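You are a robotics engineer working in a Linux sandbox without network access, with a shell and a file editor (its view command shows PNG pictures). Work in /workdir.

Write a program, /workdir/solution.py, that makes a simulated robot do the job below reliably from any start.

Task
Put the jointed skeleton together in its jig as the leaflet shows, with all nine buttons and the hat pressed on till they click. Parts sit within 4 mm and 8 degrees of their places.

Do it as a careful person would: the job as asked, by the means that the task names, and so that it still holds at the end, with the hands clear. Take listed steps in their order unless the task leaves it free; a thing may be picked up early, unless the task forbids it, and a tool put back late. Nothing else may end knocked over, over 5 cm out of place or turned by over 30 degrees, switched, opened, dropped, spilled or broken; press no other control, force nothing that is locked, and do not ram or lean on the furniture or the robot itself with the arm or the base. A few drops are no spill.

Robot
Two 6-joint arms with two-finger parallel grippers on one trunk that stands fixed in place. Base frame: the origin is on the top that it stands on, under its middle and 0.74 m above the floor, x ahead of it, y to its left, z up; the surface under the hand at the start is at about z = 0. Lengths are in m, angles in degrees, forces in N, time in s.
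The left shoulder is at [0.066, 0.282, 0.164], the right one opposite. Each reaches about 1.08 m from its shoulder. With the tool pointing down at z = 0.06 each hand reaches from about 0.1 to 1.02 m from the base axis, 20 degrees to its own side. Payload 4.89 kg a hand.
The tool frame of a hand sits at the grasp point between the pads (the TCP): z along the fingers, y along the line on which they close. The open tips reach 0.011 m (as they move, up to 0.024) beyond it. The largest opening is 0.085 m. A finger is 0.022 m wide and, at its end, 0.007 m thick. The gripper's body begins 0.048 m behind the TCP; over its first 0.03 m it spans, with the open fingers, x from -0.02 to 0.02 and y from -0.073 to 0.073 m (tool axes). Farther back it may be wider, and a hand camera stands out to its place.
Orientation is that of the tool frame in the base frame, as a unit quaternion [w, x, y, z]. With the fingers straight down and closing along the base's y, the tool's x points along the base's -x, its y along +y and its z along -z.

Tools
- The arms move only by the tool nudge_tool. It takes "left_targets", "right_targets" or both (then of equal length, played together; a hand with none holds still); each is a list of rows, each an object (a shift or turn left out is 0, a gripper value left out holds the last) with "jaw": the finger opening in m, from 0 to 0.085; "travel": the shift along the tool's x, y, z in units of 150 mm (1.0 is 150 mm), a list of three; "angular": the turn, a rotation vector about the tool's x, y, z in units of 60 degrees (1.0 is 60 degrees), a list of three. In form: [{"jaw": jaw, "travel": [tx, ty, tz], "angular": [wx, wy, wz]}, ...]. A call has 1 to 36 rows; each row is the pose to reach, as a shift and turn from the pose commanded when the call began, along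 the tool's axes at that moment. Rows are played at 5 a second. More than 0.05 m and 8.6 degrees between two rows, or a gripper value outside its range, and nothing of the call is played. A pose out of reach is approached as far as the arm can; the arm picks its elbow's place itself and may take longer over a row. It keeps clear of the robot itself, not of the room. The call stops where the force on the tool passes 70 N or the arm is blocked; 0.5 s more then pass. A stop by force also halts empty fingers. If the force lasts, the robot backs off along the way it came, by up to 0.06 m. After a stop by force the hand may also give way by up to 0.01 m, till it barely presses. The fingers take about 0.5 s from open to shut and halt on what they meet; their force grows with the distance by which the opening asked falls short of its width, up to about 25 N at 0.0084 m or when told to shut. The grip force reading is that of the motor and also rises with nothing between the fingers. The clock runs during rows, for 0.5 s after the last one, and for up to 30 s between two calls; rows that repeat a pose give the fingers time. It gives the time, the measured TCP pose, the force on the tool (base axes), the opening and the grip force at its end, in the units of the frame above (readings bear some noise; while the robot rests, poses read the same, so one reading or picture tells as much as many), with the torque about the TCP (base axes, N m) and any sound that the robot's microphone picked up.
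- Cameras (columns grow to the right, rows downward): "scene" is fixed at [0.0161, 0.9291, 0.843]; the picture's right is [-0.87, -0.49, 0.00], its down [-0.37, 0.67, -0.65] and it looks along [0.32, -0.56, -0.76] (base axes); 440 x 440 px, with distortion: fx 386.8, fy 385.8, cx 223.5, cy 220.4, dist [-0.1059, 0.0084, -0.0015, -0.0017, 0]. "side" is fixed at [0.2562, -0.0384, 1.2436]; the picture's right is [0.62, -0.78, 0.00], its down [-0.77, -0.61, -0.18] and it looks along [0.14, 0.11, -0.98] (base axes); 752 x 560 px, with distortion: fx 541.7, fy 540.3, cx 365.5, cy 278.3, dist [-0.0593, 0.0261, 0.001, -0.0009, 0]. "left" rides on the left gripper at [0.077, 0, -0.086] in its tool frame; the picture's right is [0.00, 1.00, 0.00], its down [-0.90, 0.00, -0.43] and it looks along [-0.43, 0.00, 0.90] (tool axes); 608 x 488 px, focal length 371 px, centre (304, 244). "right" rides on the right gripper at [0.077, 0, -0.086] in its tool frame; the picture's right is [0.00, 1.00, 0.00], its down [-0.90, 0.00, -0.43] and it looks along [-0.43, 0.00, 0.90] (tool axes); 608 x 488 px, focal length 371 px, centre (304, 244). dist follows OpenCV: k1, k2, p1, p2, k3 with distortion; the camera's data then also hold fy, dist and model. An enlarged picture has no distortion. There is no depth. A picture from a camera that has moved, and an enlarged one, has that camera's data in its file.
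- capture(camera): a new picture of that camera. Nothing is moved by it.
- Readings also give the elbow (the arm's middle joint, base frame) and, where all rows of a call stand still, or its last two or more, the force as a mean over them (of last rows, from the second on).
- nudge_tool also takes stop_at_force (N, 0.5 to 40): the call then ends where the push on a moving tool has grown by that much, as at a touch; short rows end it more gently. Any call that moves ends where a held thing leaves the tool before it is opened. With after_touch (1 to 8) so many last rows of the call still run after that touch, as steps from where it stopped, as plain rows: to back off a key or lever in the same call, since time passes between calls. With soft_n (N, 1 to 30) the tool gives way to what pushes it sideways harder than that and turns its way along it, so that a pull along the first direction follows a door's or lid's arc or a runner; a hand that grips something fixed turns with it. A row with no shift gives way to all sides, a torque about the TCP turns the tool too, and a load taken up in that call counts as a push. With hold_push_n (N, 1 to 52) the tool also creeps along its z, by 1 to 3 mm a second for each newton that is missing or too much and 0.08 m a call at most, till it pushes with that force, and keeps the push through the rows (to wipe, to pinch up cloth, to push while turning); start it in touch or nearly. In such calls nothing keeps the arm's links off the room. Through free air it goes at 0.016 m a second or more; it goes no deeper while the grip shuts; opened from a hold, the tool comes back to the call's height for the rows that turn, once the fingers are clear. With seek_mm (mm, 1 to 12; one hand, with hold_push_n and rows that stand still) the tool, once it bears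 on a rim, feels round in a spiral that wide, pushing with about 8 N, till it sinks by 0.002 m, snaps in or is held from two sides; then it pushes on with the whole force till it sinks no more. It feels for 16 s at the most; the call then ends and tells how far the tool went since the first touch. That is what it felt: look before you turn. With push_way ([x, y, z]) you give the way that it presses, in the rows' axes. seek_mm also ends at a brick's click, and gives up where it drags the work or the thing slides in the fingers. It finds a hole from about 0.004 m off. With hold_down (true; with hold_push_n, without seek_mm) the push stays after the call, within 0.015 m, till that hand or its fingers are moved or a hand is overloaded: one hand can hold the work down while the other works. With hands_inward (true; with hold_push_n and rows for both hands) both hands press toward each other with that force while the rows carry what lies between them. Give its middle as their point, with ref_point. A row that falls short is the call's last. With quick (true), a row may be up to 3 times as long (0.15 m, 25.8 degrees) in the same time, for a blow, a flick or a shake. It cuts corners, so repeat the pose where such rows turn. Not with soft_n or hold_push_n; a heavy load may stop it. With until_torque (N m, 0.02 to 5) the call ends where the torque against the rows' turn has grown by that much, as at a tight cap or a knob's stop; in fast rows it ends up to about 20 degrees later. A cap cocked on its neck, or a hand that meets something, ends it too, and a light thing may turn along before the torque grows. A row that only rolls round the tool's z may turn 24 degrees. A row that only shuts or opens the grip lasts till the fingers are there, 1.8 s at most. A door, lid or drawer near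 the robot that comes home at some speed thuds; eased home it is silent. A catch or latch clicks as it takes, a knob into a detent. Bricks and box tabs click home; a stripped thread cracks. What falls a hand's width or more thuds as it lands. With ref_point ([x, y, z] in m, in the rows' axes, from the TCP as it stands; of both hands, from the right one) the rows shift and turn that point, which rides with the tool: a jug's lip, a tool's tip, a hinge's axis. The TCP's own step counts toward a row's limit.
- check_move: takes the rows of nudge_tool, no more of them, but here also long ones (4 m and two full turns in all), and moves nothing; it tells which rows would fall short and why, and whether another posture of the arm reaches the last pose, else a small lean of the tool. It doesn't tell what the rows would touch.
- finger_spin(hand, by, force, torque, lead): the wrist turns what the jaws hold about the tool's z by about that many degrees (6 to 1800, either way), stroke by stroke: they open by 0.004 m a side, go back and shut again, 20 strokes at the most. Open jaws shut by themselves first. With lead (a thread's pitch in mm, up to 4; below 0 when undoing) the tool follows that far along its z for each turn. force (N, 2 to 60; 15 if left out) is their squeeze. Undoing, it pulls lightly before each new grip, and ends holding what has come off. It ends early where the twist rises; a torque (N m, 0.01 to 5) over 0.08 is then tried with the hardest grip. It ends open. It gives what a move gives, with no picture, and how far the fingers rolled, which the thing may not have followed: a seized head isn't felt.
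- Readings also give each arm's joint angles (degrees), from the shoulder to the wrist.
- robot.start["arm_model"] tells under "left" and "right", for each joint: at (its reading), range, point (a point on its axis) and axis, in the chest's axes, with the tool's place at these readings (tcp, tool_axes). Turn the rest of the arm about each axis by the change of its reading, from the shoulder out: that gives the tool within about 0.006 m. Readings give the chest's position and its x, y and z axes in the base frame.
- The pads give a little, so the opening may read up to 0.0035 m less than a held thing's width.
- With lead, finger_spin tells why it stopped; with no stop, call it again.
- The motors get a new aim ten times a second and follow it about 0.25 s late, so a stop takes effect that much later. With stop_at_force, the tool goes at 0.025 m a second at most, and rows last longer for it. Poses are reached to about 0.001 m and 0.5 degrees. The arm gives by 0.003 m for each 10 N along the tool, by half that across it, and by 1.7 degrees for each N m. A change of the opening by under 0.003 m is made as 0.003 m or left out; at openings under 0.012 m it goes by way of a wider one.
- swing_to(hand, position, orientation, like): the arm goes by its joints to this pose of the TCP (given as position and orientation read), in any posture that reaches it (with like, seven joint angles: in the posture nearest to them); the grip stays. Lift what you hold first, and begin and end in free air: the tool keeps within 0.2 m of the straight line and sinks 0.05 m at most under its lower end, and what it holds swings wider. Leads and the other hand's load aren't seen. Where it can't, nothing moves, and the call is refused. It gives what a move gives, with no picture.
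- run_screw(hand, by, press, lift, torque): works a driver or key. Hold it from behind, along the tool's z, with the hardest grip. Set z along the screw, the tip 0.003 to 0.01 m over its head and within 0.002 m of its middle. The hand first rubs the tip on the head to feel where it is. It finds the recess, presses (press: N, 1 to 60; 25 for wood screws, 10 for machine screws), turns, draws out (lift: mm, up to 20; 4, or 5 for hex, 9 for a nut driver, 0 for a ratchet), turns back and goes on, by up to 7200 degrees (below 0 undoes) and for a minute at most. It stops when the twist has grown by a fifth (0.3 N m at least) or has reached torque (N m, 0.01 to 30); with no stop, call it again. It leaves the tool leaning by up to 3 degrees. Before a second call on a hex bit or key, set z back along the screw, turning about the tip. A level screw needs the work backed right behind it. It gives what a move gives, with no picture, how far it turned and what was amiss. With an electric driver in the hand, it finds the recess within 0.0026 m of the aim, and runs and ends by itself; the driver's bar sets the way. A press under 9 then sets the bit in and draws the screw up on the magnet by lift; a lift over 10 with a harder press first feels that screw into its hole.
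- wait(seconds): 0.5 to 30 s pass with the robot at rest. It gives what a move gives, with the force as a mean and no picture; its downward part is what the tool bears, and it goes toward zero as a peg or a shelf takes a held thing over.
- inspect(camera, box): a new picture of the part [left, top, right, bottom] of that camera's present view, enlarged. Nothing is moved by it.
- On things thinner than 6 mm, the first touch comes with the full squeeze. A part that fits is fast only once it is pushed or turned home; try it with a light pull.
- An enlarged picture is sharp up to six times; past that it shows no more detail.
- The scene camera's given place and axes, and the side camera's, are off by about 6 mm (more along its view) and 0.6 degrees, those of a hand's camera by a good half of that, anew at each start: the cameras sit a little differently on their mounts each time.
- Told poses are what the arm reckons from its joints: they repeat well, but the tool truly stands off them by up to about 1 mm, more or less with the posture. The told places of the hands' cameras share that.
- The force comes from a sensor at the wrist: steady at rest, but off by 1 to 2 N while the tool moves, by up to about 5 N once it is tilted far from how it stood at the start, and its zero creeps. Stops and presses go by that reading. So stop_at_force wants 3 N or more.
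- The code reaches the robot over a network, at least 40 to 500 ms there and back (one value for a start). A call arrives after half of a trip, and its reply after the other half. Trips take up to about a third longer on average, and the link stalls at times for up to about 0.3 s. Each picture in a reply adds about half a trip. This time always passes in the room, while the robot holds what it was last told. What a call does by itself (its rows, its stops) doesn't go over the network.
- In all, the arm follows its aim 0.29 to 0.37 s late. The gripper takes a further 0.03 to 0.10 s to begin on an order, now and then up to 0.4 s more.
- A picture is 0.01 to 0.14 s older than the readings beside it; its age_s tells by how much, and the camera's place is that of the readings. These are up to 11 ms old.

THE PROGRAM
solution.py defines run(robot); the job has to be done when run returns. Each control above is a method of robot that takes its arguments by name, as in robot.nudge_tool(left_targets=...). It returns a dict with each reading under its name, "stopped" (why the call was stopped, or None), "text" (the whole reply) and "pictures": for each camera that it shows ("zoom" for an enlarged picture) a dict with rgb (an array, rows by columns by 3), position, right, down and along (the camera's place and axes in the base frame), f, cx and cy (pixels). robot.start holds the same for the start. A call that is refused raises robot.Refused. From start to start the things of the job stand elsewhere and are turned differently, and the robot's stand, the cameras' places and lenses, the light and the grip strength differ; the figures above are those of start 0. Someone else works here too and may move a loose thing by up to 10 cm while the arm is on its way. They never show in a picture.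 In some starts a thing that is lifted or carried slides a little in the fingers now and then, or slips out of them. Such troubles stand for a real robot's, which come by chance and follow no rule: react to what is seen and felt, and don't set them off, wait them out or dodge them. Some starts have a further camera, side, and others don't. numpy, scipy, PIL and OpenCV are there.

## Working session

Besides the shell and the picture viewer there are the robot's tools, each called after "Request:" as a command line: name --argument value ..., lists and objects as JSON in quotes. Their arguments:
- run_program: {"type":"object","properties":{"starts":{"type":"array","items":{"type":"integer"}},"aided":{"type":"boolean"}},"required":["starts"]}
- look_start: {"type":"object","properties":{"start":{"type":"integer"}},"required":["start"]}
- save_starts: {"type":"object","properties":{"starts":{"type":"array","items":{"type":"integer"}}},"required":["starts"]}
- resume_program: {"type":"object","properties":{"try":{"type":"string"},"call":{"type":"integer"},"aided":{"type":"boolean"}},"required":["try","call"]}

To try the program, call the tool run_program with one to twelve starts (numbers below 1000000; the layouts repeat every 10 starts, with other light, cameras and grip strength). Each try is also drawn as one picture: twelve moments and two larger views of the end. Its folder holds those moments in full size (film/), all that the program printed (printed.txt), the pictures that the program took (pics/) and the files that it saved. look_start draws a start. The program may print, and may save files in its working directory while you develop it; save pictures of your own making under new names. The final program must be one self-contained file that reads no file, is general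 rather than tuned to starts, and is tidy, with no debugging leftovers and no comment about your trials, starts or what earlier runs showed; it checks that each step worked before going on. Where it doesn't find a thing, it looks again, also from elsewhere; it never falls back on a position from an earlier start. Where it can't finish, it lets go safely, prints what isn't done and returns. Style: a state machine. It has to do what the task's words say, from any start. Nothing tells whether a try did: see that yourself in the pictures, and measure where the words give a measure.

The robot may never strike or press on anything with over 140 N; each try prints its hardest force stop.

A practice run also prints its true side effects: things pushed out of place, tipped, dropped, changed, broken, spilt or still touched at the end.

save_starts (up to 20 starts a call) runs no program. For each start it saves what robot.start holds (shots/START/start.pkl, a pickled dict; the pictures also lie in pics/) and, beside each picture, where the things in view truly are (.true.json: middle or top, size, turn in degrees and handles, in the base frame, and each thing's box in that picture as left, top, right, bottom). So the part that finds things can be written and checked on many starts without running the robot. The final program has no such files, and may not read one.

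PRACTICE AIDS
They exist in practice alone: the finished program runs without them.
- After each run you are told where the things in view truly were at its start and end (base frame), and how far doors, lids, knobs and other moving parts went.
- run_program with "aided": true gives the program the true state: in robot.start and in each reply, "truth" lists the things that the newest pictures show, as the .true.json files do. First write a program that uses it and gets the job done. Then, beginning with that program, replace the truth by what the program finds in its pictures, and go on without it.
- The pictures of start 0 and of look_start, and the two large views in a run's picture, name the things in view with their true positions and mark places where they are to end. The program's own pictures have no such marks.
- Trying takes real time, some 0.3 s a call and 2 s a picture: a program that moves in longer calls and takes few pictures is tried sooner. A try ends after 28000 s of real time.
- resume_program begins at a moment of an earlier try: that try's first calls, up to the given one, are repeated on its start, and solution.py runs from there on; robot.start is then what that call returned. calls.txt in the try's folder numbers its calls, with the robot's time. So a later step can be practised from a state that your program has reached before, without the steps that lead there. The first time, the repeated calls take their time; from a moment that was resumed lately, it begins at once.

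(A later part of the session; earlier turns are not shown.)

Request:
run_program --starts '[50,51,52,53,54,55,56,57,58,59]'

```text
start 50: the program ran to its end; ended at 1160 s after 846 calls; force stops 0; side effects: none; picture: runs/049_start50/film.png
truly, at the start (base frame, m): rib cage middle [0.269, 0.396, 0.011], turned -6.0 degrees; forearm bone middle [0.138, 0.618, 0.011], turned 120.0 degrees; shin bone middle [0.584, 0.629, 0.011], turned -100.0 degrees; forearm bone middle [0.328, -0.19, 0.011], turned 125.0 degrees; shin bone middle [0.445, -0.187, 0.011], turned -165.0 degrees; skull middle [0.105, -0.23, 0.007], turned -104.0 degrees; upper arm bone middle [0.34, 0.672, 0.004], turned 147.0 degrees; thigh bone middle [0.605, 0.53, 0.004], turned 122.0 degrees; upper arm bone middle [0.666, -0.343, 0.004], turned 1.0 degrees; thigh bone middle [0.639, -0.139, 0.004], turned -11.0 degrees; orange button middle [0.39, 0.371, 0.006], turned 164.0 degrees; orange button middle [0.427, 0.415, 0.006], turned 71.0 degrees; orange button middle [0.592, 0.46, 0.006], turned 11.0 degrees; orange button middle [0.449, 0.513, 0.006], turned -9.0 degrees; orange button middle [0.472, -0.414, 0.006], turned -11.0 degrees; orange button middle [0.272, -0.347, 0.006], turned -72.0 degrees
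truly, at the end (base frame, m): rib cage middle [0.346, 0.128, 0.02], turned 0.0 degrees; forearm bone middle [0.449, 0.092, 0.02], turned 14.0 degrees; shin bone middle [0.286, -0.045, 0.02], turned 5.0 degrees; forearm bone middle [0.244, 0.093, 0.02], turned -8.0 degrees; shin bone middle [0.404, -0.048, 0.02], turned -6.0 degrees; skull middle [0.346, 0.227, 0.024], turned 0.0 degrees; upper arm bone middle [0.416, 0.149, 0.021], turned 47.0 degrees; thigh bone middle [0.386, 0.027, 0.021], turned 16.0 degrees; upper arm bone middle [0.275, 0.15, 0.021], turned 131.0 degrees; thigh bone middle [0.305, 0.028, 0.021], turned -18.0 degrees; orange button middle [0.346, 0.193, 0.031], turned 135.0 degrees; orange button middle [0.3, 0.171, 0.031], turned 42.0 degrees; orange button middle [0.25, 0.128, 0.031], turned -49.0 degrees; orange button middle [0.392, 0.171, 0.031], turned -68.0 degrees; orange button middle [0.374, 0.066, 0.031], turned 50.0 degrees; orange button middle [0.293, -0.011, 0.031], turned -43.0 degrees
left forearm: DROP [ 321 -182   73]
left forearm: stopped in row 20 (right hand): the held thing left the tool; the commanded pose is now the measured one
right forearm: DROP [210 638  75]
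left upper arm: DROP [400 318  72]
right upper arm: DROP [489 424  73]
left thigh: DROP [487 395  72]
skull: DROP [246 -88  74]
The skeleton is put together.

start 51: the program ran to its end; ended at 1471 s after 626 calls; force stops 0; side effects: none; picture: runs/049_start51/film.png
truly, at the start (base frame, m): rib cage middle [0.194, 0.204, 0.011], turned 55.0 degrees; forearm bone middle [0.199, 0.431, 0.011], turned 47.0 degrees; shin bone middle [0.277, 0.343, 0.011], turned -81.0 degrees; forearm bone middle [0.307, -0.435, 0.011], turned 142.0 degrees; shin bone middle [0.62, -0.597, 0.011], turned -66.0 degrees; skull middle [0.498, -0.711, 0.007], turned -130.0 degrees; upper arm bone middle [0.403, 0.339, 0.004], turned 65.0 degrees; thigh bone middle [0.378, 0.214, 0.004], turned -137.0 degrees; upper arm bone middle [0.298, -0.715, 0.004], turned -65.0 degrees; thigh bone middle [0.57, -0.491, 0.004], turned -37.0 degrees; orange button middle [0.665, 0.193, 0.006], turned -120.0 degrees; orange button middle [0.459, 0.154, 0.006], turned 43.0 degrees; orange button middle [0.297, 0.422, 0.006], turned -138.0 degrees; orange button middle [0.451, 0.193, 0.006], turned -168.0 degrees; orange button middle [0.427, -0.465, 0.006], turned -142.0 degrees; orange button middle [0.146, -0.484, 0.006], turned 142.0 degrees
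truly, at the end (base frame, m): rib cage middle [0.295, -0.121, 0.02], turned 0.0 degrees; forearm bone middle [0.399, -0.158, 0.02], turned 14.0 degrees; shin bone middle [0.237, -0.296, 0.02], turned 6.0 degrees; forearm bone middle [0.195, -0.158, 0.02], turned -8.0 degrees; shin bone middle [0.429, -0.461, 0.02], turned -75.0 degrees; skull middle [0.498, -0.711, 0.007], turned -130.0 degrees; upper arm bone middle [0.403, 0.339, 0.004], turned 65.0 degrees; thigh bone middle [0.378, 0.214, 0.004], turned -137.0 degrees; upper arm bone middle [0.298, -0.715, 0.004], turned -65.0 degrees; thigh bone middle [0.57, -0.491, 0.004], turned -37.0 degrees; orange button middle [0.665, 0.193, 0.006], turned -120.0 degrees; orange button middle [0.459, 0.154, 0.006], turned 43.0 degrees; orange button middle [0.297, 0.422, 0.006], turned -138.0 degrees; orange button middle [0.451, 0.193, 0.006], turned -168.0 degrees; orange button middle [0.375, -0.469, 0.006], turned -125.0 degrees; orange button middle [0.146, -0.484, 0.006], turned 142.0 degrees
rib cage: the part is no longer where it was
rib cage: DROP [ 303 -127   92]
left forearm: DROP [ 352 -446   75]
right forearm: DROP [271 279  76]
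left shin: DROP [298 326  73]
right shin: DROP [ 440 -408   72]
right shin: the part is no longer where it was
right shin: the part is no longer where it was
right shin: the part is no longer where it was
right shin: the part is no longer where it was
right shin: the part is no longer where it was
right shin: the part is no longer where it was
right shin: the part is no longer where it was
right shin: no part for it is found within reach
Not done: right shin, left upper arm, right upper arm, left thigh, right thigh, skull, neck button, left shoulder button, right shoulder button, left elbow button, right elbow button, left hip button, right hip button, left knee button, right knee button, hat.

start 52: the program ran to its end; ended at 1630 s after 1175 calls; force stops 0; side effects: none; picture: runs/049_start52/film.png
truly, at the start (base frame, m): rib cage middle [0.238, 0.418, 0.011], turned 112.0 degrees; forearm bone middle [0.565, 0.362, 0.011], turned 147.0 degrees; shin bone middle [0.486, 0.533, 0.011], turned -122.0 degrees; forearm bone middle [0.599, -0.44, 0.011], turned -6.0 degrees; shin bone middle [0.248, -0.247, 0.011], turned 83.0 degrees; skull middle [0.168, -0.099, 0.007], turned 138.0 degrees; upper arm bone middle [0.233, 0.629, 0.004], turned -158.0 degrees; thigh bone middle [0.45, 0.403, 0.004], turned 143.0 degrees; upper arm bone middle [0.502, -0.045, 0.004], turned 173.0 degrees; thigh bone middle [0.59, -0.349, 0.004], turned 99.0 degrees; orange button middle [0.6, 0.452, 0.006], turned 163.0 degrees; orange button middle [0.355, 0.601, 0.006], turned -14.0 degrees; orange button middle [0.353, 0.538, 0.006], turned -155.0 degrees; orange button middle [0.367, 0.398, 0.006], turned 118.0 degrees; orange button middle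 [0.475, -0.293, 0.006], turned -151.0 degrees; orange button middle [0.238, -0.299, 0.006], turned 10.0 degrees
truly, at the end (base frame, m): rib cage middle [0.345, 0.128, 0.02], turned -1.0 degrees; forearm bone middle [0.448, 0.092, 0.02], turned 13.0 degrees; shin bone middle [0.286, -0.046, 0.02], turned 6.0 degrees; forearm bone middle [0.245, 0.092, 0.02], turned -8.0 degrees; shin bone middle [0.404, -0.047, 0.02], turned -6.0 degrees; skull middle [0.345, 0.226, 0.024], turned 2.0 degrees; upper arm bone middle [0.275, 0.15, 0.021], turned 132.0 degrees; thigh bone middle [0.305, 0.028, 0.021], turned 163.0 degrees; upper arm bone middle [0.415, 0.149, 0.021], turned -132.0 degrees; thigh bone middle [0.385, 0.027, 0.021], turned -162.0 degrees; orange button middle [0.316, 0.067, 0.031], turned 100.0 degrees; orange button middle [0.44, 0.127, 0.031], turned -104.0 degrees; orange button middle [0.25, 0.128, 0.031], turned 115.0 degrees; orange button middle [0.391, 0.171, 0.031], turned 118.0 degrees; orange button middle [0.345, 0.193, 0.031], turned -92.0 degrees; orange button middle [0.372, 0.066, 0.031], turned 40.0 degrees
rib cage: DROP [307 339  93]
left forearm: DROP [333 129  72]
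right forearm: DROP [185 144  72]
left upper arm: DROP [274 150  72]
left upper arm: the part doesn't go down on its seat
left upper arm: the part doesn't go down on its seat
right upper arm: DROP [488   4  74]
right upper arm: the fingers met something on the way down
left thigh: DROP [415 174  73]
skull: DROP [146 -89  69]
neck button: DROP [410  -4  77]
right shoulder button: DROP [ 544 -179   76]
left hip button: DROP [583 378  75]
right hip button: DROP [499  -9  76]
right knee button: the part doesn't go down on its seat
right knee button: the part doesn't go down on its seat
right knee button: the part doesn't go down on its seat
The skeleton is put together.

start 53: the program ran to its end; ended at 1414 s after 960 calls; force stops 0; side effects: none; picture: runs/049_start53/film.png
truly, at the start (base frame, m): rib cage middle [0.073, 0.272, 0.011], turned 73.0 degrees; forearm bone middle [0.392, 0.367, 0.011], turned 143.0 degrees; shin bone middle [0.216, 0.465, 0.011], turned -63.0 degrees; forearm bone middle [0.29, -0.264, 0.011], turned 1.0 degrees; shin bone middle [0.444, -0.493, 0.011], turned -138.0 degrees; skull middle [0.177, -0.249, 0.007], turned 158.0 degrees; upper arm bone middle [0.422, 0.566, 0.004], turned -81.0 degrees; thigh bone middle [0.615, 0.481, 0.004], turned 24.0 degrees; upper arm bone middle [0.464, -0.225, 0.004], turned -24.0 degrees; thigh bone middle [0.441, -0.384, 0.004], turned 108.0 degrees; orange button middle [0.487, 0.311, 0.006], turned -154.0 degrees; orange button middle [0.662, 0.301, 0.006], turned 15.0 degrees; orange button middle [0.474, 0.201, 0.006], turned -60.0 degrees; orange button middle [0.248, 0.385, 0.006], turned 131.0 degrees; orange button middle [0.439, 0.083, 0.006], turned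 99.0 degrees; orange button middle [0.304, -0.188, 0.006], turned 149.0 degrees
truly, at the end (base frame, m): rib cage middle [0.294, 0.079, 0.02], turned 0.0 degrees; forearm bone middle [0.195, 0.043, 0.02], turned -9.0 degrees; shin bone middle [0.237, -0.096, 0.02], turned 5.0 degrees; forearm bone middle [0.399, 0.043, 0.02], turned 15.0 degrees; shin bone middle [0.353, -0.095, 0.02], turned -5.0 degrees; skull middle [0.295, 0.177, 0.024], turned -2.0 degrees; upper arm bone middle [0.365, 0.1, 0.021], turned -132.0 degrees; thigh bone middle [0.335, -0.022, 0.021], turned 17.0 degrees; upper arm bone middle [0.225, 0.1, 0.021], turned 133.0 degrees; thigh bone middle [0.255, -0.022, 0.021], turned 164.0 degrees; orange button middle [0.294, 0.144, 0.031], turned 176.0 degrees; orange button middle [0.244, -0.062, 0.031], turned -48.0 degrees; orange button middle [0.248, 0.123, 0.031], turned -91.0 degrees; orange button middle [0.39, 0.078, 0.031], turned 102.0 degrees; orange button middle [0.266, 0.017, 0.031], turned 100.0 degrees; orange button middle [0.34, 0.122, 0.031], turned 178.0 degrees
right forearm: DROP [ 360 -127   73]
left shin: DROP [358 488  75]
right shin: DROP [ 460 -467   72]
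left upper arm: DROP [365 -16  74]
left upper arm: the part doesn't go down on its seat
right upper arm: DROP [436 536  74]
left thigh: DROP [457 276  74]
right thigh: the fingers met something on the way down
right thigh: the fingers met something on the way down
hat: DROP [ 366 -216   72]
hat: the part doesn't go down on its seat
The skeleton is put together.

start 54: the program ran to its end; ended at 1277 s after 842 calls; force stops 0; side effects: none; picture: runs/049_start54/film.png
truly, at the start (base frame, m): rib cage middle [0.27, 0.407, 0.011], turned -108.0 degrees; forearm bone middle [0.39, 0.622, 0.011], turned 117.0 degrees; shin bone middle [0.243, 0.562, 0.011], turned -169.0 degrees; forearm bone middle [0.584, -0.156, 0.011], turned -64.0 degrees; shin bone middle [0.459, -0.314, 0.011], turned 162.0 degrees; skull middle [0.223, -0.248, 0.007], turned -120.0 degrees; upper arm bone middle [0.583, 0.436, 0.004], turned 152.0 degrees; thigh bone middle [0.453, 0.407, 0.004], turned -31.0 degrees; upper arm bone middle [0.158, -0.069, 0.004], turned -98.0 degrees; thigh bone middle [0.359, -0.181, 0.004], turned -66.0 degrees; orange button middle [0.514, 0.508, 0.006], turned -107.0 degrees; orange button middle [0.498, 0.171, 0.006], turned -143.0 degrees; orange button middle [0.421, 0.558, 0.006], turned 73.0 degrees; orange button middle [0.523, 0.351, 0.006], turned -175.0 degrees; orange button middle [0.519, -0.024, 0.006], turned 49.0 degrees; orange button middle [0.446, -0.163, 0.006], turned 49.0 degrees
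truly, at the end (base frame, m): rib cage middle [0.344, 0.128, 0.02], turned 0.0 degrees; forearm bone middle [0.244, 0.092, 0.02], turned -8.0 degrees; shin bone middle [0.287, -0.047, 0.02], turned 7.0 degrees; forearm bone middle [0.449, 0.094, 0.02], turned 14.0 degrees; shin bone middle [0.403, -0.046, 0.02], turned -6.0 degrees; skull middle [0.345, 0.227, 0.024], turned -2.0 degrees; upper arm bone middle [0.274, 0.15, 0.021], turned 132.0 degrees; thigh bone middle [0.304, 0.027, 0.021], turned -16.0 degrees; upper arm bone middle [0.415, 0.151, 0.021], turned -131.0 degrees; thigh bone middle [0.384, 0.028, 0.021], turned 18.0 degrees; orange button middle [0.298, 0.172, 0.031], turned -167.0 degrees; orange button middle [0.249, 0.128, 0.031], turned -175.0 degrees; orange button middle [0.344, 0.194, 0.031], turned 9.0 degrees; orange button middle [0.39, 0.172, 0.031], turned 149.0 degrees; orange button middle [0.316, 0.067, 0.031], turned 54.0 degrees; orange button middle [0.44, 0.129, 0.031], turned 81.0 degrees
rib cage: DROP [295 312  93]
left forearm: DROP [432 416  73]
right shin: DROP [414 -88  73]
left thigh: DROP [379 112  72]
right thigh: DROP [ 369 -144   71]
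right knee button: the part doesn't lie right in the fingers
hat: DROP [ 541 -111   74]
The skeleton is put together.

start 55: the program ran to its end; ended at 747 s after 313 calls; force stops 0; side effects: none; picture: runs/049_start55/film.png
truly, at the start (base frame, m): rib cage middle [0.243, 0.457, 0.011], turned 150.0 degrees; forearm bone middle [0.622, 0.404, 0.011], turned 45.0 degrees; shin bone middle [0.639, 0.582, 0.011], turned -173.0 degrees; forearm bone middle [0.093, -0.269, 0.011], turned -49.0 degrees; shin bone middle [0.299, -0.36, 0.011], turned -75.0 degrees; skull middle [0.295, -0.238, 0.007], turned -37.0 degrees; upper arm bone middle [0.179, 0.643, 0.004], turned 148.0 degrees; thigh bone middle [0.481, 0.535, 0.004], turned 152.0 degrees; upper arm bone middle [0.282, -0.444, 0.004], turned -55.0 degrees; thigh bone middle [0.464, -0.217, 0.004], turned 172.0 degrees; orange button middle [0.397, 0.485, 0.006], turned -23.0 degrees; orange button middle [0.357, 0.524, 0.006], turned -82.0 degrees; orange button middle [0.449, 0.68, 0.006], turned 119.0 degrees; orange button middle [0.498, 0.363, 0.006], turned -57.0 degrees; orange button middle [0.532, -0.26, 0.006], turned -35.0 degrees; orange button middle [0.431, -0.342, 0.006], turned -168.0 degrees
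truly, at the end (base frame, m): rib cage middle [0.345, 0.128, 0.02], turned 0.0 degrees; forearm bone middle [0.352, 0.173, 0.026], turned 172.0 degrees; shin bone middle [0.639, 0.582, 0.011], turned -173.0 degrees; forearm bone middle [0.245, 0.092, 0.02], turned -8.0 degrees; shin bone middle [0.299, -0.36, 0.011], turned -75.0 degrees; skull middle [0.295, -0.238, 0.007], turned -37.0 degrees; upper arm bone middle [0.179, 0.643, 0.004], turned 148.0 degrees; thigh bone middle [0.481, 0.535, 0.004], turned 152.0 degrees; upper arm bone middle [0.282, -0.444, 0.004], turned -55.0 degrees; thigh bone middle [0.464, -0.217, 0.004], turned 172.0 degrees; orange button middle [0.397, 0.485, 0.006], turned -23.0 degrees; orange button middle [0.357, 0.524, 0.006], turned -82.0 degrees; orange button middle [0.449, 0.68, 0.006], turned 119.0 degrees; orange button middle [0.498, 0.363, 0.006], turned -57.0 degrees; orange button middle [0.532, -0.26, 0.006], turned -35.0 degrees; orange button middle [0.431, -0.342, 0.006], turned -168.0 degrees
rib cage: DROP [288 515  95]
left forearm: DROP [339 157  73]
left forearm: the part doesn't go down on its seat
right forearm: no part for it is found within reach
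Not done: right forearm, left shin, right shin, left upper arm, right upper arm, left thigh, right thigh, skull, neck button, left shoulder button, right shoulder button, left elbow button, right elbow button, left hip button, right hip button, left knee button, right knee button, hat.

start 56: the program ran to its end; ended at 1340 s after 921 calls; force stops 0; side effects: none; picture: runs/049_start56/film.png
truly, at the start (base frame, m): rib cage middle [0.216, 0.405, 0.011], turned 99.0 degrees; forearm bone middle [0.248, 0.626, 0.011], turned 161.0 degrees; shin bone middle [0.482, 0.48, 0.011], turned -81.0 degrees; forearm bone middle [0.292, -0.192, 0.011], turned -11.0 degrees; shin bone middle [0.504, -0.402, 0.011], turned 23.0 degrees; skull middle [0.568, -0.193, 0.007], turned -63.0 degrees; upper arm bone middle [0.489, 0.572, 0.004], turned 10.0 degrees; thigh bone middle [0.449, 0.382, 0.004], turned 27.0 degrees; upper arm bone middle [0.546, -0.273, 0.004], turned 77.0 degrees; thigh bone middle [0.404, -0.211, 0.004], turned 174.0 degrees; orange button middle [0.381, 0.382, 0.006], turned 44.0 degrees; orange button middle [0.541, 0.414, 0.006], turned -92.0 degrees; orange button middle [0.666, 0.496, 0.006], turned -164.0 degrees; orange button middle [0.613, 0.457, 0.006], turned 98.0 degrees; orange button middle [0.502, -0.323, 0.006], turned -140.0 degrees; orange button middle [0.365, -0.483, 0.006], turned 162.0 degrees
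truly, at the end (base frame, m): rib cage middle [0.345, 0.128, 0.02], turned 0.0 degrees; forearm bone middle [0.45, 0.092, 0.02], turned 14.0 degrees; shin bone middle [0.287, -0.047, 0.02], turned 6.0 degrees; forearm bone middle [0.245, 0.093, 0.02], turned -8.0 degrees; shin bone middle [0.404, -0.047, 0.02], turned -6.0 degrees; skull middle [0.345, 0.227, 0.024], turned 0.0 degrees; upper arm bone middle [0.416, 0.149, 0.021], turned -132.0 degrees; thigh bone middle [0.305, 0.027, 0.021], turned -16.0 degrees; upper arm bone middle [0.274, 0.15, 0.021], turned 131.0 degrees; thigh bone middle [0.385, 0.027, 0.021], turned -163.0 degrees; orange button middle [0.249, 0.128, 0.031], turned 45.0 degrees; orange button middle [0.317, 0.067, 0.031], turned -154.0 degrees; orange button middle [0.294, -0.013, 0.031], turned 136.0 degrees; orange button middle [0.373, 0.066, 0.031], turned 38.0 degrees; orange button middle [0.391, 0.171, 0.031], turned -80.0 degrees; orange button middle [0.345, 0.193, 0.031], turned -107.0 degrees
rib cage: DROP [295 319  92]
left forearm: DROP [294 -66  73]
right shin: DROP [ 487 -234   73]
right shin: stopped in row 3 (right hand): the held thing left the tool; the commanded pose is now the measured one
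left upper arm: DROP [414 -48  72]
right upper arm: DROP [499 382  73]
left thigh: DROP [445 280  73]
skull: DROP [ 537 -209  168]
left shoulder button: the part doesn't lie right in the fingers
The skeleton is put together.

start 57: the program ran to its end; ended at 1252 s after 904 calls; force stops 0; side effects: none; picture: runs/049_start57/film.png
truly, at the start (base frame, m): rib cage middle [0.311, 0.555, 0.011], turned 42.0 degrees; forearm bone middle [0.434, 0.395, 0.011], turned -74.0 degrees; shin bone middle [0.62, 0.569, 0.011], turned -82.0 degrees; forearm bone middle [0.313, -0.232, 0.011], turned 1.0 degrees; shin bone middle [0.647, -0.24, 0.011], turned -162.0 degrees; skull middle [0.154, -0.053, 0.007], turned 100.0 degrees; upper arm bone middle [0.449, 0.502, 0.004], turned 160.0 degrees; thigh bone middle [0.527, 0.551, 0.004], turned -15.0 degrees; upper arm bone middle [0.334, -0.408, 0.004], turned 0.0 degrees; thigh bone middle [0.507, -0.318, 0.004], turned 142.0 degrees; orange button middle [0.51, 0.233, 0.006], turned -150.0 degrees; orange button middle [0.198, 0.389, 0.006], turned 3.0 degrees; orange button middle [0.683, 0.367, 0.006], turned 80.0 degrees; orange button middle [0.59, 0.484, 0.006], turned -131.0 degrees; orange button middle [0.521, -0.433, 0.006], turned 58.0 degrees; orange button middle [0.412, -0.292, 0.006], turned -170.0 degrees
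truly, at the end (base frame, m): rib cage middle [0.345, 0.129, 0.02], turned 0.0 degrees; forearm bone middle [0.449, 0.092, 0.02], turned 15.0 degrees; shin bone middle [0.286, -0.045, 0.02], turned 5.0 degrees; forearm bone middle [0.246, 0.092, 0.02], turned -8.0 degrees; shin bone middle [0.404, -0.046, 0.02], turned -5.0 degrees; skull middle [0.345, 0.228, 0.024], turned 0.0 degrees; upper arm bone middle [0.415, 0.15, 0.021], turned 47.0 degrees; thigh bone middle [0.385, 0.028, 0.021], turned 17.0 degrees; upper arm bone middle [0.275, 0.15, 0.021], turned 133.0 degrees; thigh bone middle [0.305, 0.028, 0.021], turned 163.0 degrees; orange button middle [0.299, 0.173, 0.031], turned -150.0 degrees; orange button middle [0.293, -0.011, 0.031], turned -28.0 degrees; orange button middle [0.345, 0.194, 0.031], turned -161.0 degrees; orange button middle [0.373, 0.067, 0.031], turned 118.0 degrees; orange button middle [0.317, 0.067, 0.031], turned -139.0 degrees; orange button middle [0.251, 0.128, 0.031], turned -4.0 degrees
rib cage: DROP [350 510  93]
left forearm: DROP [382 224  74]
right forearm: DROP [427 334  72]
left shin: DROP [229  33  73]
right upper arm: DROP [417 148  72]
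left thigh: DROP [515 285  72]
skull: DROP [331 140  74]
skull: the part doesn't go down on its seat
neck button: DROP [413 203  76]
hat: DROP [ 219 -310   73]
The skeleton is put together.

start 58: the program ran to its end; ended at 1221 s after 854 calls; force stops 0; side effects: none; picture: runs/049_start58/film.png
truly, at the start (base frame, m): rib cage middle [0.362, 0.426, 0.011], turned -91.0 degrees; forearm bone middle [0.49, 0.635, 0.011], turned 93.0 degrees; shin bone middle [0.218, 0.523, 0.011], turned -50.0 degrees; forearm bone middle [0.118, -0.099, 0.011], turned -65.0 degrees; shin bone middle [0.276, -0.395, 0.011], turned 57.0 degrees; skull middle [0.447, -0.163, 0.007], turned -29.0 degrees; upper arm bone middle [0.645, 0.468, 0.004], turned 47.0 degrees; thigh bone middle [0.486, 0.342, 0.004], turned 13.0 degrees; upper arm bone middle [0.503, -0.297, 0.004], turned -67.0 degrees; thigh bone middle [0.612, -0.432, 0.004], turned -129.0 degrees; orange button middle [0.506, 0.196, 0.006], turned -67.0 degrees; orange button middle [0.163, 0.383, 0.006], turned 88.0 degrees; orange button middle [0.309, 0.554, 0.006], turned 3.0 degrees; orange button middle [0.517, 0.423, 0.006], turned 39.0 degrees; orange button middle [0.645, -0.319, 0.006], turned -82.0 degrees; orange button middle [0.516, 0.0, 0.006], turned -122.0 degrees
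truly, at the end (base frame, m): rib cage middle [0.345, 0.129, 0.02], turned -1.0 degrees; forearm bone middle [0.448, 0.092, 0.02], turned 14.0 degrees; shin bone middle [0.286, -0.046, 0.02], turned 6.0 degrees; forearm bone middle [0.245, 0.092, 0.02], turned -8.0 degrees; shin bone middle [0.403, -0.046, 0.02], turned -6.0 degrees; skull middle [0.346, 0.228, 0.024], turned 0.0 degrees; upper arm bone middle [0.275, 0.15, 0.021], turned -47.0 degrees; thigh bone middle [0.305, 0.028, 0.021], turned 164.0 degrees; upper arm bone middle [0.415, 0.15, 0.021], turned 47.0 degrees; thigh bone middle [0.384, 0.028, 0.021], turned -163.0 degrees; orange button middle [0.316, 0.068, 0.031], turned -69.0 degrees; orange button middle [0.396, -0.011, 0.031], turned 28.0 degrees; orange button middle [0.293, -0.012, 0.031], turned -92.0 degrees; orange button middle [0.372, 0.067, 0.031], turned -22.0 degrees; orange button middle [0.251, 0.127, 0.031], turned -19.0 degrees; orange button middle [0.439, 0.127, 0.031], turned -123.0 degrees
left forearm: DROP [501 444  73]
right forearm: DROP [503 453  73]
left shin: DROP [273 529  75]
right shin: DROP [ 358 -235   73]
right upper arm: DROP [ 510 -265   73]
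left thigh: DROP [473 270  73]
right thigh: DROP [443 -71  73]
skull: DROP [439 -41  73]
right hip button: DROP [431 209  77]
The skeleton is put together.

start 59: the program ran to its end; ended at 1898 s after 1213 calls; force stops 0; side effects: none; picture: runs/049_start59/film.png
truly, at the start (base frame, m): rib cage middle [0.272, 0.412, 0.011], turned -13.0 degrees; forearm bone middle [0.513, 0.17, 0.011], turned 17.0 degrees; shin bone middle [0.669, 0.352, 0.011], turned -157.0 degrees; forearm bone middle [0.599, -0.348, 0.011], turned -35.0 degrees; shin bone middle [0.654, -0.463, 0.011], turned -72.0 degrees; skull middle [0.392, -0.211, 0.007], turned -89.0 degrees; upper arm bone middle [0.581, 0.41, 0.004], turned 35.0 degrees; thigh bone middle [0.561, 0.327, 0.004], turned 87.0 degrees; upper arm bone middle [0.291, -0.284, 0.004], turned 162.0 degrees; thigh bone middle [0.39, -0.367, 0.004], turned 97.0 degrees; orange button middle [0.49, 0.423, 0.006], turned -22.0 degrees; orange button middle [0.427, 0.34, 0.006], turned -67.0 degrees; orange button middle [0.612, 0.488, 0.006], turned 78.0 degrees; orange button middle [0.467, 0.481, 0.006], turned -135.0 degrees; orange button middle [0.174, -0.242, 0.006], turned 5.0 degrees; orange button middle [0.454, -0.297, 0.006], turned 4.0 degrees
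truly, at the end (base frame, m): rib cage middle [0.346, 0.079, 0.02], turned 0.0 degrees; forearm bone middle [0.245, 0.041, 0.02], turned -9.0 degrees; shin bone middle [0.287, -0.096, 0.02], turned 6.0 degrees; forearm bone middle [0.448, 0.043, 0.02], turned 13.0 degrees; shin bone middle [0.404, -0.096, 0.02], turned -6.0 degrees; skull middle [0.345, 0.177, 0.024], turned 0.0 degrees; upper arm bone middle [0.275, 0.099, 0.021], turned -48.0 degrees; thigh bone middle [0.386, -0.022, 0.021], turned -164.0 degrees; upper arm bone middle [0.416, 0.1, 0.021], turned -132.0 degrees; thigh bone middle [0.306, -0.022, 0.021], turned 163.0 degrees; orange button middle [0.392, 0.122, 0.031], turned -51.0 degrees; orange button middle [0.345, 0.144, 0.031], turned -101.0 degrees; orange button middle [0.374, 0.017, 0.031], turned 175.0 degrees; orange button middle [0.3, 0.122, 0.031], turned 165.0 degrees; orange button middle [0.294, -0.061, 0.031], turned 34.0 degrees; orange button middle [0.251, 0.077, 0.031], turned 64.0 degrees
rib cage: DROP [344  46  94]
right forearm: DROP [ 537 -104   73]
left shin: DROP [557 367  75]
right shin: DROP [ 589 -276   74]
right upper arm: DROP [ 313 -253   73]
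right thigh: DROP [406   8  73]
neck button: DROP [384 205  77]
left elbow button: DROP [282  93  77]
left elbow button: the part is no longer where it was
left elbow button: the part is no longer where it was
left elbow button: the part doesn't go down on its seat
left elbow button: the part doesn't go down on its seat
left elbow button: the part doesn't go down on its seat
left elbow button: the part doesn't go down on its seat
left elbow button: the part doesn't go down on its seat
left elbow button: the part doesn't go down on its seat
The skeleton is put together.
```

```bash
cd /workdir && n=$(grep -n "right shin: DROP" runs/049_start51/log.txt | cut -d: -f1); sed -n "$n,+22p" runs/049_start51/log.txt | grep -v check: | cut -c1-170; echo ......; n=$(grep -n "left forearm: DROP" runs/049_start55/log.txt | cut -d: -f1); sed -n "$((n-8)),+60p" runs/049_start55/log.txt | grep -v check: | cut -c1-170
```

```text
!! #356 right shin: DROP [ 440 -408   72]
  #359 recover -> look_nearby
  #366 look_nearby -> choose
  #369 search -> choose
[638.2s @369 711s] right shin: right at (477.9,-427.1,-2.0 y-24.8 t9.5) offers=0 lean=0 w=14 idle=60.0 cost=9.8 ASKEW
    pic#372 examine/right shin: d=[ 0.22  4.06 -0.22] rot=[  2.17  -1.18 -14.84] match=0.12 share=0.85
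    pic#372 examine/right shin: d=[-5.33  1.23  3.73] rot=[-4.96  2.92 -9.62] match=0.10 share=0.92
!! #372 right shin: the part is no longer where it was
  #372 recover -> look_nearby
  #379 look_nearby -> choose
  #382 search -> choose
[682.9s @382 772s] right shin: right at (480.0,-428.9,-4.7 y-29.9 t15.0) offers=0 lean=15 w=14 idle=60.0 cost=11.3 ASKEW
    pic#385 examine/right shin: d=[-9.02  6.37 -0.35] rot=[ -0.28  -1.37 -14.04] match=0.25 share=0.90
    pic#385 examine/right shin: d=[-4.39  4.63  5.53] rot=[-7.61  5.53 -9.37] match=0.31 share=0.96
!! #385 right shin: the part is no longer where it was
  #385 recover -> look_nearby
  #392 look_nearby -> choose
  #395 search -> choose
[728.1s @395 833s] right shin: right at (480.0,-428.5,-4.2 y-26.0 t11.0) offers=0 lean=15 w=14 idle=60.0 cost=12.3 ASKEW
    pic#398 examine/right shin: d=[-2.44  6.51 -1.75] rot=[  7.44  -1.62 -16.27] match=0.16 share=0.82
    pic#398 examine/right shin: d=[-2.67  2.34  3.7 ] rot=[ 4.47  3.9  -9.82] match=0.28 share=0.91
!! #398 right shin: the part is no longer where it was
  #398 recover -> look_nearby
......
    pic#124 check/assembly: d=[-0.7  -0.84 -0.18] rot=[-0.02 -0.04 -0.31] match=0.92 share=0.31
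    pic#124 check/rib cage: d=[ 0.04 -0.17  0.01] rot=[-0.11 -0.02 -0.14] match=1.00 share=0.78
    pic#124 check/rib cage: d=[ 0.03 -0.16 -0.  ] rot=[-0.   -0.   -0.14] match=1.00 share=0.78
[249.8s @124 438s] left forearm: left at (596.9,429.9,0.0 y45.0 t0.0) offers=3 lean=0 w=14 idle=60.0 cost=0.8
    pic#127 examine/forearm: d=[ 0.25 -1.12 -0.48] rot=[-0.   -0.    0.03] match=0.97 share=0.79
    pic#127 examine/forearm: d=[ 0.97 -1.1  -2.  ] rot=[-0.06  0.71  0.04] match=0.97 share=0.79
    #133 l n=5 [6] -> p=[613.4 412.8  25.8] F=[1.3, 0.1, 0.5] w=0.0199  
       short 0.5 side [-0.48 -0.73]
!! #137 left forearm: DROP [339 157  73]
  #140 recover -> look_nearby
  #147 look_nearby -> choose
[303.4s @147 481s] left forearm: left at (120.2,-245.2,-0.1 y-49.0 t0.0) offers=3 lean=0 w=14 idle=105.0 cost=4.5
    pic#153 examine/forearm: d=[-1.07  0.3  -0.59] rot=[-0.   -0.01 -0.3 ] match=0.94 share=0.84
    pic#153 examine/forearm: d=[-0.34  0.31 -2.17] rot=[-0.03  0.6  -0.29] match=0.95 share=0.84
    #159 l n=5 [6] -> p=[ 101.  -261.8   25.6] F=[0.3, -0.7, 1.3] w=0.0204  
       short 0.3 side [-0.19  0.3 ]
    pic#164 fit_or_askew/forearm: d=[ 0.25 -0.9  -0.56] rot=[-0.05 -0.6  -0.26] match=0.97 share=0.30
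    pic#164 fit_or_askew/forearm: d=[ 0.71 -0.9  -1.23] rot=[-0.29 -0.28 -0.25] match=1.00 share=0.30
    pic#164 sight/assembly: d=[-0.4  -0.75 -0.35] rot=[-0.05 -0.02 -0.29] match=0.96 share=0.35
    #167 l n=7 [7] -> p=[246.3 102.6  40.7] F=[0.7, -0.8, 1.4] w=0.0  stopped in row 4 (left hand): the held thing left the tool; the commanded pose is now the measured o
       short 8.3 side [0.28 0.18]
!! #167 left forearm: the part doesn't go down on its seat
  #170 recover -> look_nearby
  #175 look_nearby -> choose
[339.0s @175 510s] left forearm: left at (250.0,128.6,17.2 y-8.0 t3.5) offers=0 lean=15 w=14 idle=60.0 cost=11.1 ASKEW
    pic#178 examine/forearm: d=[-7.47 -0.37  1.09] rot=[-0.03 -0.   -0.16] match=0.36 share=0.93
    pic#178 examine/forearm: d=[ 0.93 -0.13  3.44] rot=[ 0.26 -2.74 -0.11] match=0.96 share=0.91
    pic#181 examine/forearm: d=[ 0.05 -0.14  5.78] rot=[ 0.58 -3.71 -0.17] match=0.96 share=0.91
    pic#181 examine/forearm: d=[-1.94 -0.12 -4.  ] rot=[ 0.6  -3.71 -0.18] match=0.96 share=0.91
    pic#181 examine/forearm: d=[ 2.05 -0.15 15.57] rot=[ 0.59 -3.7  -0.17] match=0.96 share=0.91
    pic#181 examine/forearm: d=[-0.05 -0.01  0.15] rot=[-0.08 -0.01  0.  ] match=0.96 share=0.91
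[345.9s @183 515s] left forearm: left at (249.5,127.0,9.0 y-8.0 t0.3) offers=0 lean=0 w=6 idle=60.0 cost=12.3 ASKEW
    pic#186 examine/forearm: d=[-5.61 -3.05 -0.8 ] rot=[ 0.01 -0.02 -0.34] match=0.38 share=1.00
    pic#186 examine/forearm: d=[ 0.8  -0.14 -1.34] rot=[-1.52 -0.42 -0.33] match=0.94 share=1.00
    pic#189 examine/forearm: d=[-0.33 -0.29  0.61] rot=[-0.17 -0.7   0.18] match=0.94 share=1.00
    pic#189 examine/forearm: d=[-0.36 -0.43 -9.34] rot=[-0.16 -0.73  0.18] match=0.94 share=1.00
    pic#189 examine/forearm: d=[-0.3  -0.16 10.56] rot=[-0.19 -0.68  0.17] match=0.94 share=1.00
    pic#189 examine/forearm: d=[-0.1  -0.06  0.23] rot=[0.2  0.3  0.02] match=0.95 share=1.00
    #197 l n=7 [6] -> p=[250.6 126.5  41.3] F=[0.2, -0.8, 1.3] w=0.0132  STOP
       short 1.9 side [ 0.72 -0.41]
    #203 l n=12 [3] -> p=[146.2 155.   32.1] F=[0.5, -0.4, 0.2] w=0.0061  STOP
       short 6.8 side [ 0.45 -0.41]
  #205 set_aside -> choose
[371.9s @205 531s] left forearm: left at (145.0,155.4,0.0 y-8.1 t0.0) offers=3 lean=0 w=14 idle=60.0 cost=0.5
    pic#208 examine/forearm: d=[-0.4  -0.25 -0.35] rot=[-0.   -0.    0.04] match=0.95 share=0.85
    pic#208 examine/forearm: d=[ 0.2  -0.24 -1.65] rot=[-0.37  0.64  0.05] match=0.95 share=0.85
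    #214 l n=5 [6] -> p=[141.2 131.   24.6] F=[0.4, 0.2, 0.2] w=0.0208  
       short -0.7 side [-0.21  0.12]
    pic#219 fit_or_askew/forearm: d=[ 0.14 -0.65 -0.31] rot=[-0.05 -0.27 -0.35] match=1.00 share=0.29
    pic#219 fit_or_askew/forearm: d=[ 0.43 -0.65 -0.74] rot=[-0.23 -0.05 -0.35] match=1.00 share=0.29
    pic#219 sight/assembly: d=[-0.36 -0.56 -0.23] rot=[-0.04 -0.02 -0.31] match=0.96 share=0.35
    #224 l n=7 [7] -> p=[246.5 103.1  33.5] F=[0.5, 0.8, 1.1] w=0.0137  STOP
       short 2.2 side [ 0.01 -0.07]
    pic#227 check/assembly: d=[-0.59 -0.7  -0.49] rot=[-0.02 -0.01 -0.32] match=0.94 share=0.39
    pic#227 check/forearm: d=[ 0.73 -0.01 -1.71] rot=[-0.05  0.7   0.18] match=0.95 share=0.82
    pic#227 check/forearm: d=[-0.04 -0.02 -0.05] rot=[-0.   -0.    0.16] match=0.95 share=0.82
!! #311 right forearm: no part for it is found within reach
  #311 search -> finish
!! #313 Not done: right forearm, left shin, right shin, left upper arm, right upper arm, left thigh, right thigh, skull, neck button, left shoulder button, right shoulder
END clock 747.4 calls 313 pics 66 1012s
```

```bash
cd /workdir && ls && wc -l src/*.py && cat src/55_table.py
```

```text
build.sh
dev
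log.txt
pics
runs
shots
solution.py
src
start0
   92 src/00_head.py
  189 src/10_parts.py
  286 src/20_vision.py
  168 src/30_model.py
  139 src/40_arm.py
   81 src/50_grips.py
  156 src/55_table.py
  611 src/60_job.py
 1722 total


# ---------------------------------------------------------------- what lies on the table

class Table:
    """What is known of the jig, the parts that lie about and the parts that are fitted."""

    def __init__(self):
        self.jig = None
        self.loose = []
        self.fitted = {}                                  # by their steps
        self.vacated = []                                 # parts as they lay before they were taken
        self.extent = np.zeros(len(COMPASS))              # how far the table is known to reach, in each direction

    @property
    def plate(self):
        return Thing(JIG_PLATE, self.jig)

    @property
    def things(self):
        return [*self.loose, *self.fitted.values()]

    def lying(self, shape):
        shapes = (shape, TOPPLED_BUTTON, UPTURNED_BUTTON) if shape is BUTTON else (shape, BACKS.get(shape))
        return [thing for thing in self.loose if thing.shape in shapes]

    @property
    def complete(self):
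        shapes = Counter(thing.shape for thing in self.things)
        return all(shapes[shape] >= count for shape, count in KIT.items())

    def note(self, picture, shapes=KIT):
        """Adds the things that a picture shows lying flat on the table."""
        found = picture.behind_things(self.fitted.values()).search(shapes)
        self.loose = distinct([thing for thing in found if self.plate.gap(thing.outline).min() > -4 * MM] + self.loose)
        for thing in (self.plate, *self.loose):
            self.extent = np.maximum(self.extent, thing.extent)

    def note_stray(self, picture, shape):
        """Adds a part that has come to lie on the jig, askew on something else, or upside down."""
        shapes = [shape, BACKS[shape]] if shape in BACKS else [shape]
        alike = [thing for thing in self.things if thing.shape.tint in (shape.tint, HAT.tint)]
        apart = [thing for thing in alike if thing is not self.fitted.get("rib cage")]
        passes = [(alike, 0.55 if shape is BUTTON else 0.7)]
        for known, trust in passes + [(apart, 0.8)] * (apart != alike):       # on the rib cage it shows by its shadow
            masked = picture.behind_things(known)
            found = [thing for floor in (0.005, 0.015, 0.025) for thing in masked.search(shapes, floor, ASKEW, trust)]
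            for thing in distinct([thing for thing in found if self.believable(masked, thing)]):
                self.loose.append(replace(thing, askew=True))
                return

    def believable(self, picture, thing):
        """Tells a stray part from a print on the jig, and from other things of a like outline."""
        if not -3 * MM < thing.middle[2] - thing.shape.height < 0.04 or thing.upside_down and tilt_of(thing.pose) < 6:
            return False
        inside = apply(thing.pose, thing.shape.rim - 3 * MM * thing.shape.normals)
        off_print = picture.behind(self.jig, JIG.solids).shows(inside[None]).mean() > 0.4
        return picture.has_colour(thing) or thing.shape is not BUTTON and thing.trust > 0.9 and off_print

    def sights(self, picture):
        """What a picture may show of the prints and the fitted bones, each with what lies above it masked."""
        sights = []
        prints = [Thing(shape, self.jig) for name, shape in PRINTS.items() if name not in self.fitted]
        things = [*self.fitted.values(), *prints]
        for layer in (3, 2, 1, 0):
            level = [thing for thing in things if round(thing.pose[2, 3] / PLATE) == layer]
            sights += [(picture, thing) for thing in level if layer < 3]
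            picture = picture.behind_things(level)
        return sights

    def offset(self, picture):
        """Where the assembly is in a picture, as a motion from where it is noted."""
        motion, match, _ = align(self.sights(picture), np.array([1, 1, 0.4, 1, 1, 4]) * MM, 2.5 * MM)
        return motion if match > 0.5 else np.eye(4)

    def remeasure(self, picture):
        """Notes anew just where each fitted bone lies. One that has come out of its place is to be fitted again."""
        picture = picture.behind_things(self.loose)
        offset, steps = self.offset(picture), {thing: step for step, thing in self.fitted.items()}
        linked = {JOINTS[joint][0] for link in LINKS if link in self.fitted for joint in LINKS[link][1:]}
        for masked, thing in self.sights(picture):
            seen = masked.fit_or_askew(thing.shape, offset @ thing.pose, SEATED, 2.5 * MM)
            if seen.askew and seen.trust > 0.85 and steps[thing] in SLOTS.keys() - linked:
                del self.fitted[steps[thing]]
                self.loose.append(seen)
            elif seen.match < 0.5 < seen.share:
                del self.fitted[steps[thing]]
            elif seen.trust > 0.7 and not seen.askew:
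                thing.pose = levelled(inverse(offset) @ seen.pose, thing.pose[2, 3])

    def peg(self, joint):
        part, index = JOINTS[joint]
        return apply(self.fitted[part].pose, self.fitted[part].shape.pegs[index])[:2]

    def seats(self, step):
        """The poses, all as good as each other, in which a step's part is to end."""
        if step in SLOTS:
            return [self.jig @ SLOTS[step][1]]
        if step in LINKS:
            upper, lower = (self.peg(joint) for joint in LINKS[step][1:])
            yaw = np.degrees(np.arctan2(*(upper - lower)[::-1]))
            return [flat(*(upper + lower) / 2, JIG_TOP + PLATE, yaw + side) for side in (90, -90)]
        if step == "skull":
            head = apply(self.jig, (0, 0.049, 0))[:2] - self.peg("neck")
            return [flat(*self.peg("neck"), JIG_TOP + PLATE, np.degrees(np.arctan2(head[1], head[0])) - 90)]
        if step == "hat":
            return [self.fitted["skull"].pose @ shift(*SKULL.pegs[0, :2], PLATE)]
        return [flat(*self.peg(step.removesuffix(" button")), JIG_TOP + 2.05 * PLATE, yaw) for yaw in range(0, 360, 30)]

    def crowding(self, thing, grips):
        """How far the open fingers stay from everything else, for each grip."""
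        points = apply(thing.pose, np.array([grip.fingers for grip in grips]))
        gaps = np.minimum(points[..., 2] + 2 * MM, 0.02)
        for other in [*self.things, self.plate]:
            if other is not thing and other.gap(thing.middle) < thing.shape.radius + 0.06:
                over = points[..., 2] - other.pose[2, 3] - other.shape.height
                gaps = np.minimum(gaps, np.maximum(other.gap(points), over + 2 * MM))
                for peg in apply(other.pose, other.shape.pegs):
                    beside = np.linalg.norm((points - peg)[..., :2], axis=-1) - 6 * MM
                    gaps = np.minimum(gaps, np.maximum(beside, points[..., 2] - peg[2] + 2 * MM))
        return gaps.min(1)

    def has_room(self, things, margin, ignoring=None):
        """Those of some things at one place that lie within what is known of the table, and clear of all else."""
        middle, radius = things[0].middle, things[0].shape.radius
        others = [other for other in (self.plate, *self.loose)
                  if other is not ignoring and other.gap(middle) < radius + margin]
        return [thing for thing in things if (thing.extent < self.extent + radius / 3).all()
                and all(other.gap(thing.outline).min() > margin for other in others)]

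    def free_spots(self, shape, near):
        """For each open place on the table, the nearest first, the ways in which a part can lie there."""
        tried = [thing for thing in self.vacated if thing.shape is shape]
        places = [(x, y) for x in np.arange(0.14, 0.69, 0.03) for y in np.arange(-0.66, 0.67, 0.03)
                  if np.hypot(x - BASE[0], abs(y) - BASE[1]) > 0.25
                  and all(np.linalg.norm(thing.middle[:2] - (x, y)) > 0.04 for thing in tried)]
        centred = shift(*-shape.middle[:2], 0) @ shape.rest
        for margin in (0.03, 0.016):
            for x, y in sorted(places, key=lambda place: np.linalg.norm(place - near[:2, 3])):
                things = [Thing(shape, flat(x, y, 0, yaw_of(near) + yaw) @ centred) for yaw in range(0, 360, 45)]
                if things := self.has_room(things, margin):
                    yield things
        for thing in tried:
            if self.has_room([thing], 2 * MM):
                yield [replace(thing, looks=0)]

    def shoves(self, thing):
        """Where the fingers can come down behind a thing to push it, each with the thing as it would then lie."""
        centre = apply(thing.pose, (*GRIPS[thing.shape][0].place, 0))[:2]
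        for way in COMPASS[::23]:
            line = np.pad(centre - np.arange(0, 0.15, 2 * MM)[:, None] * way, ((0, 0), (0, 1)))
            behind = Thing(BUTTON, shift(*line[np.argmax(thing.gap(line) > 0.014)]))
            for length in (0.05, 0.09):
                there = replace(thing, pose=shift(*length * way, 0) @ thing.pose)
                if self.has_room([there], 3 * MM, thing):
                    yield behind, there
```

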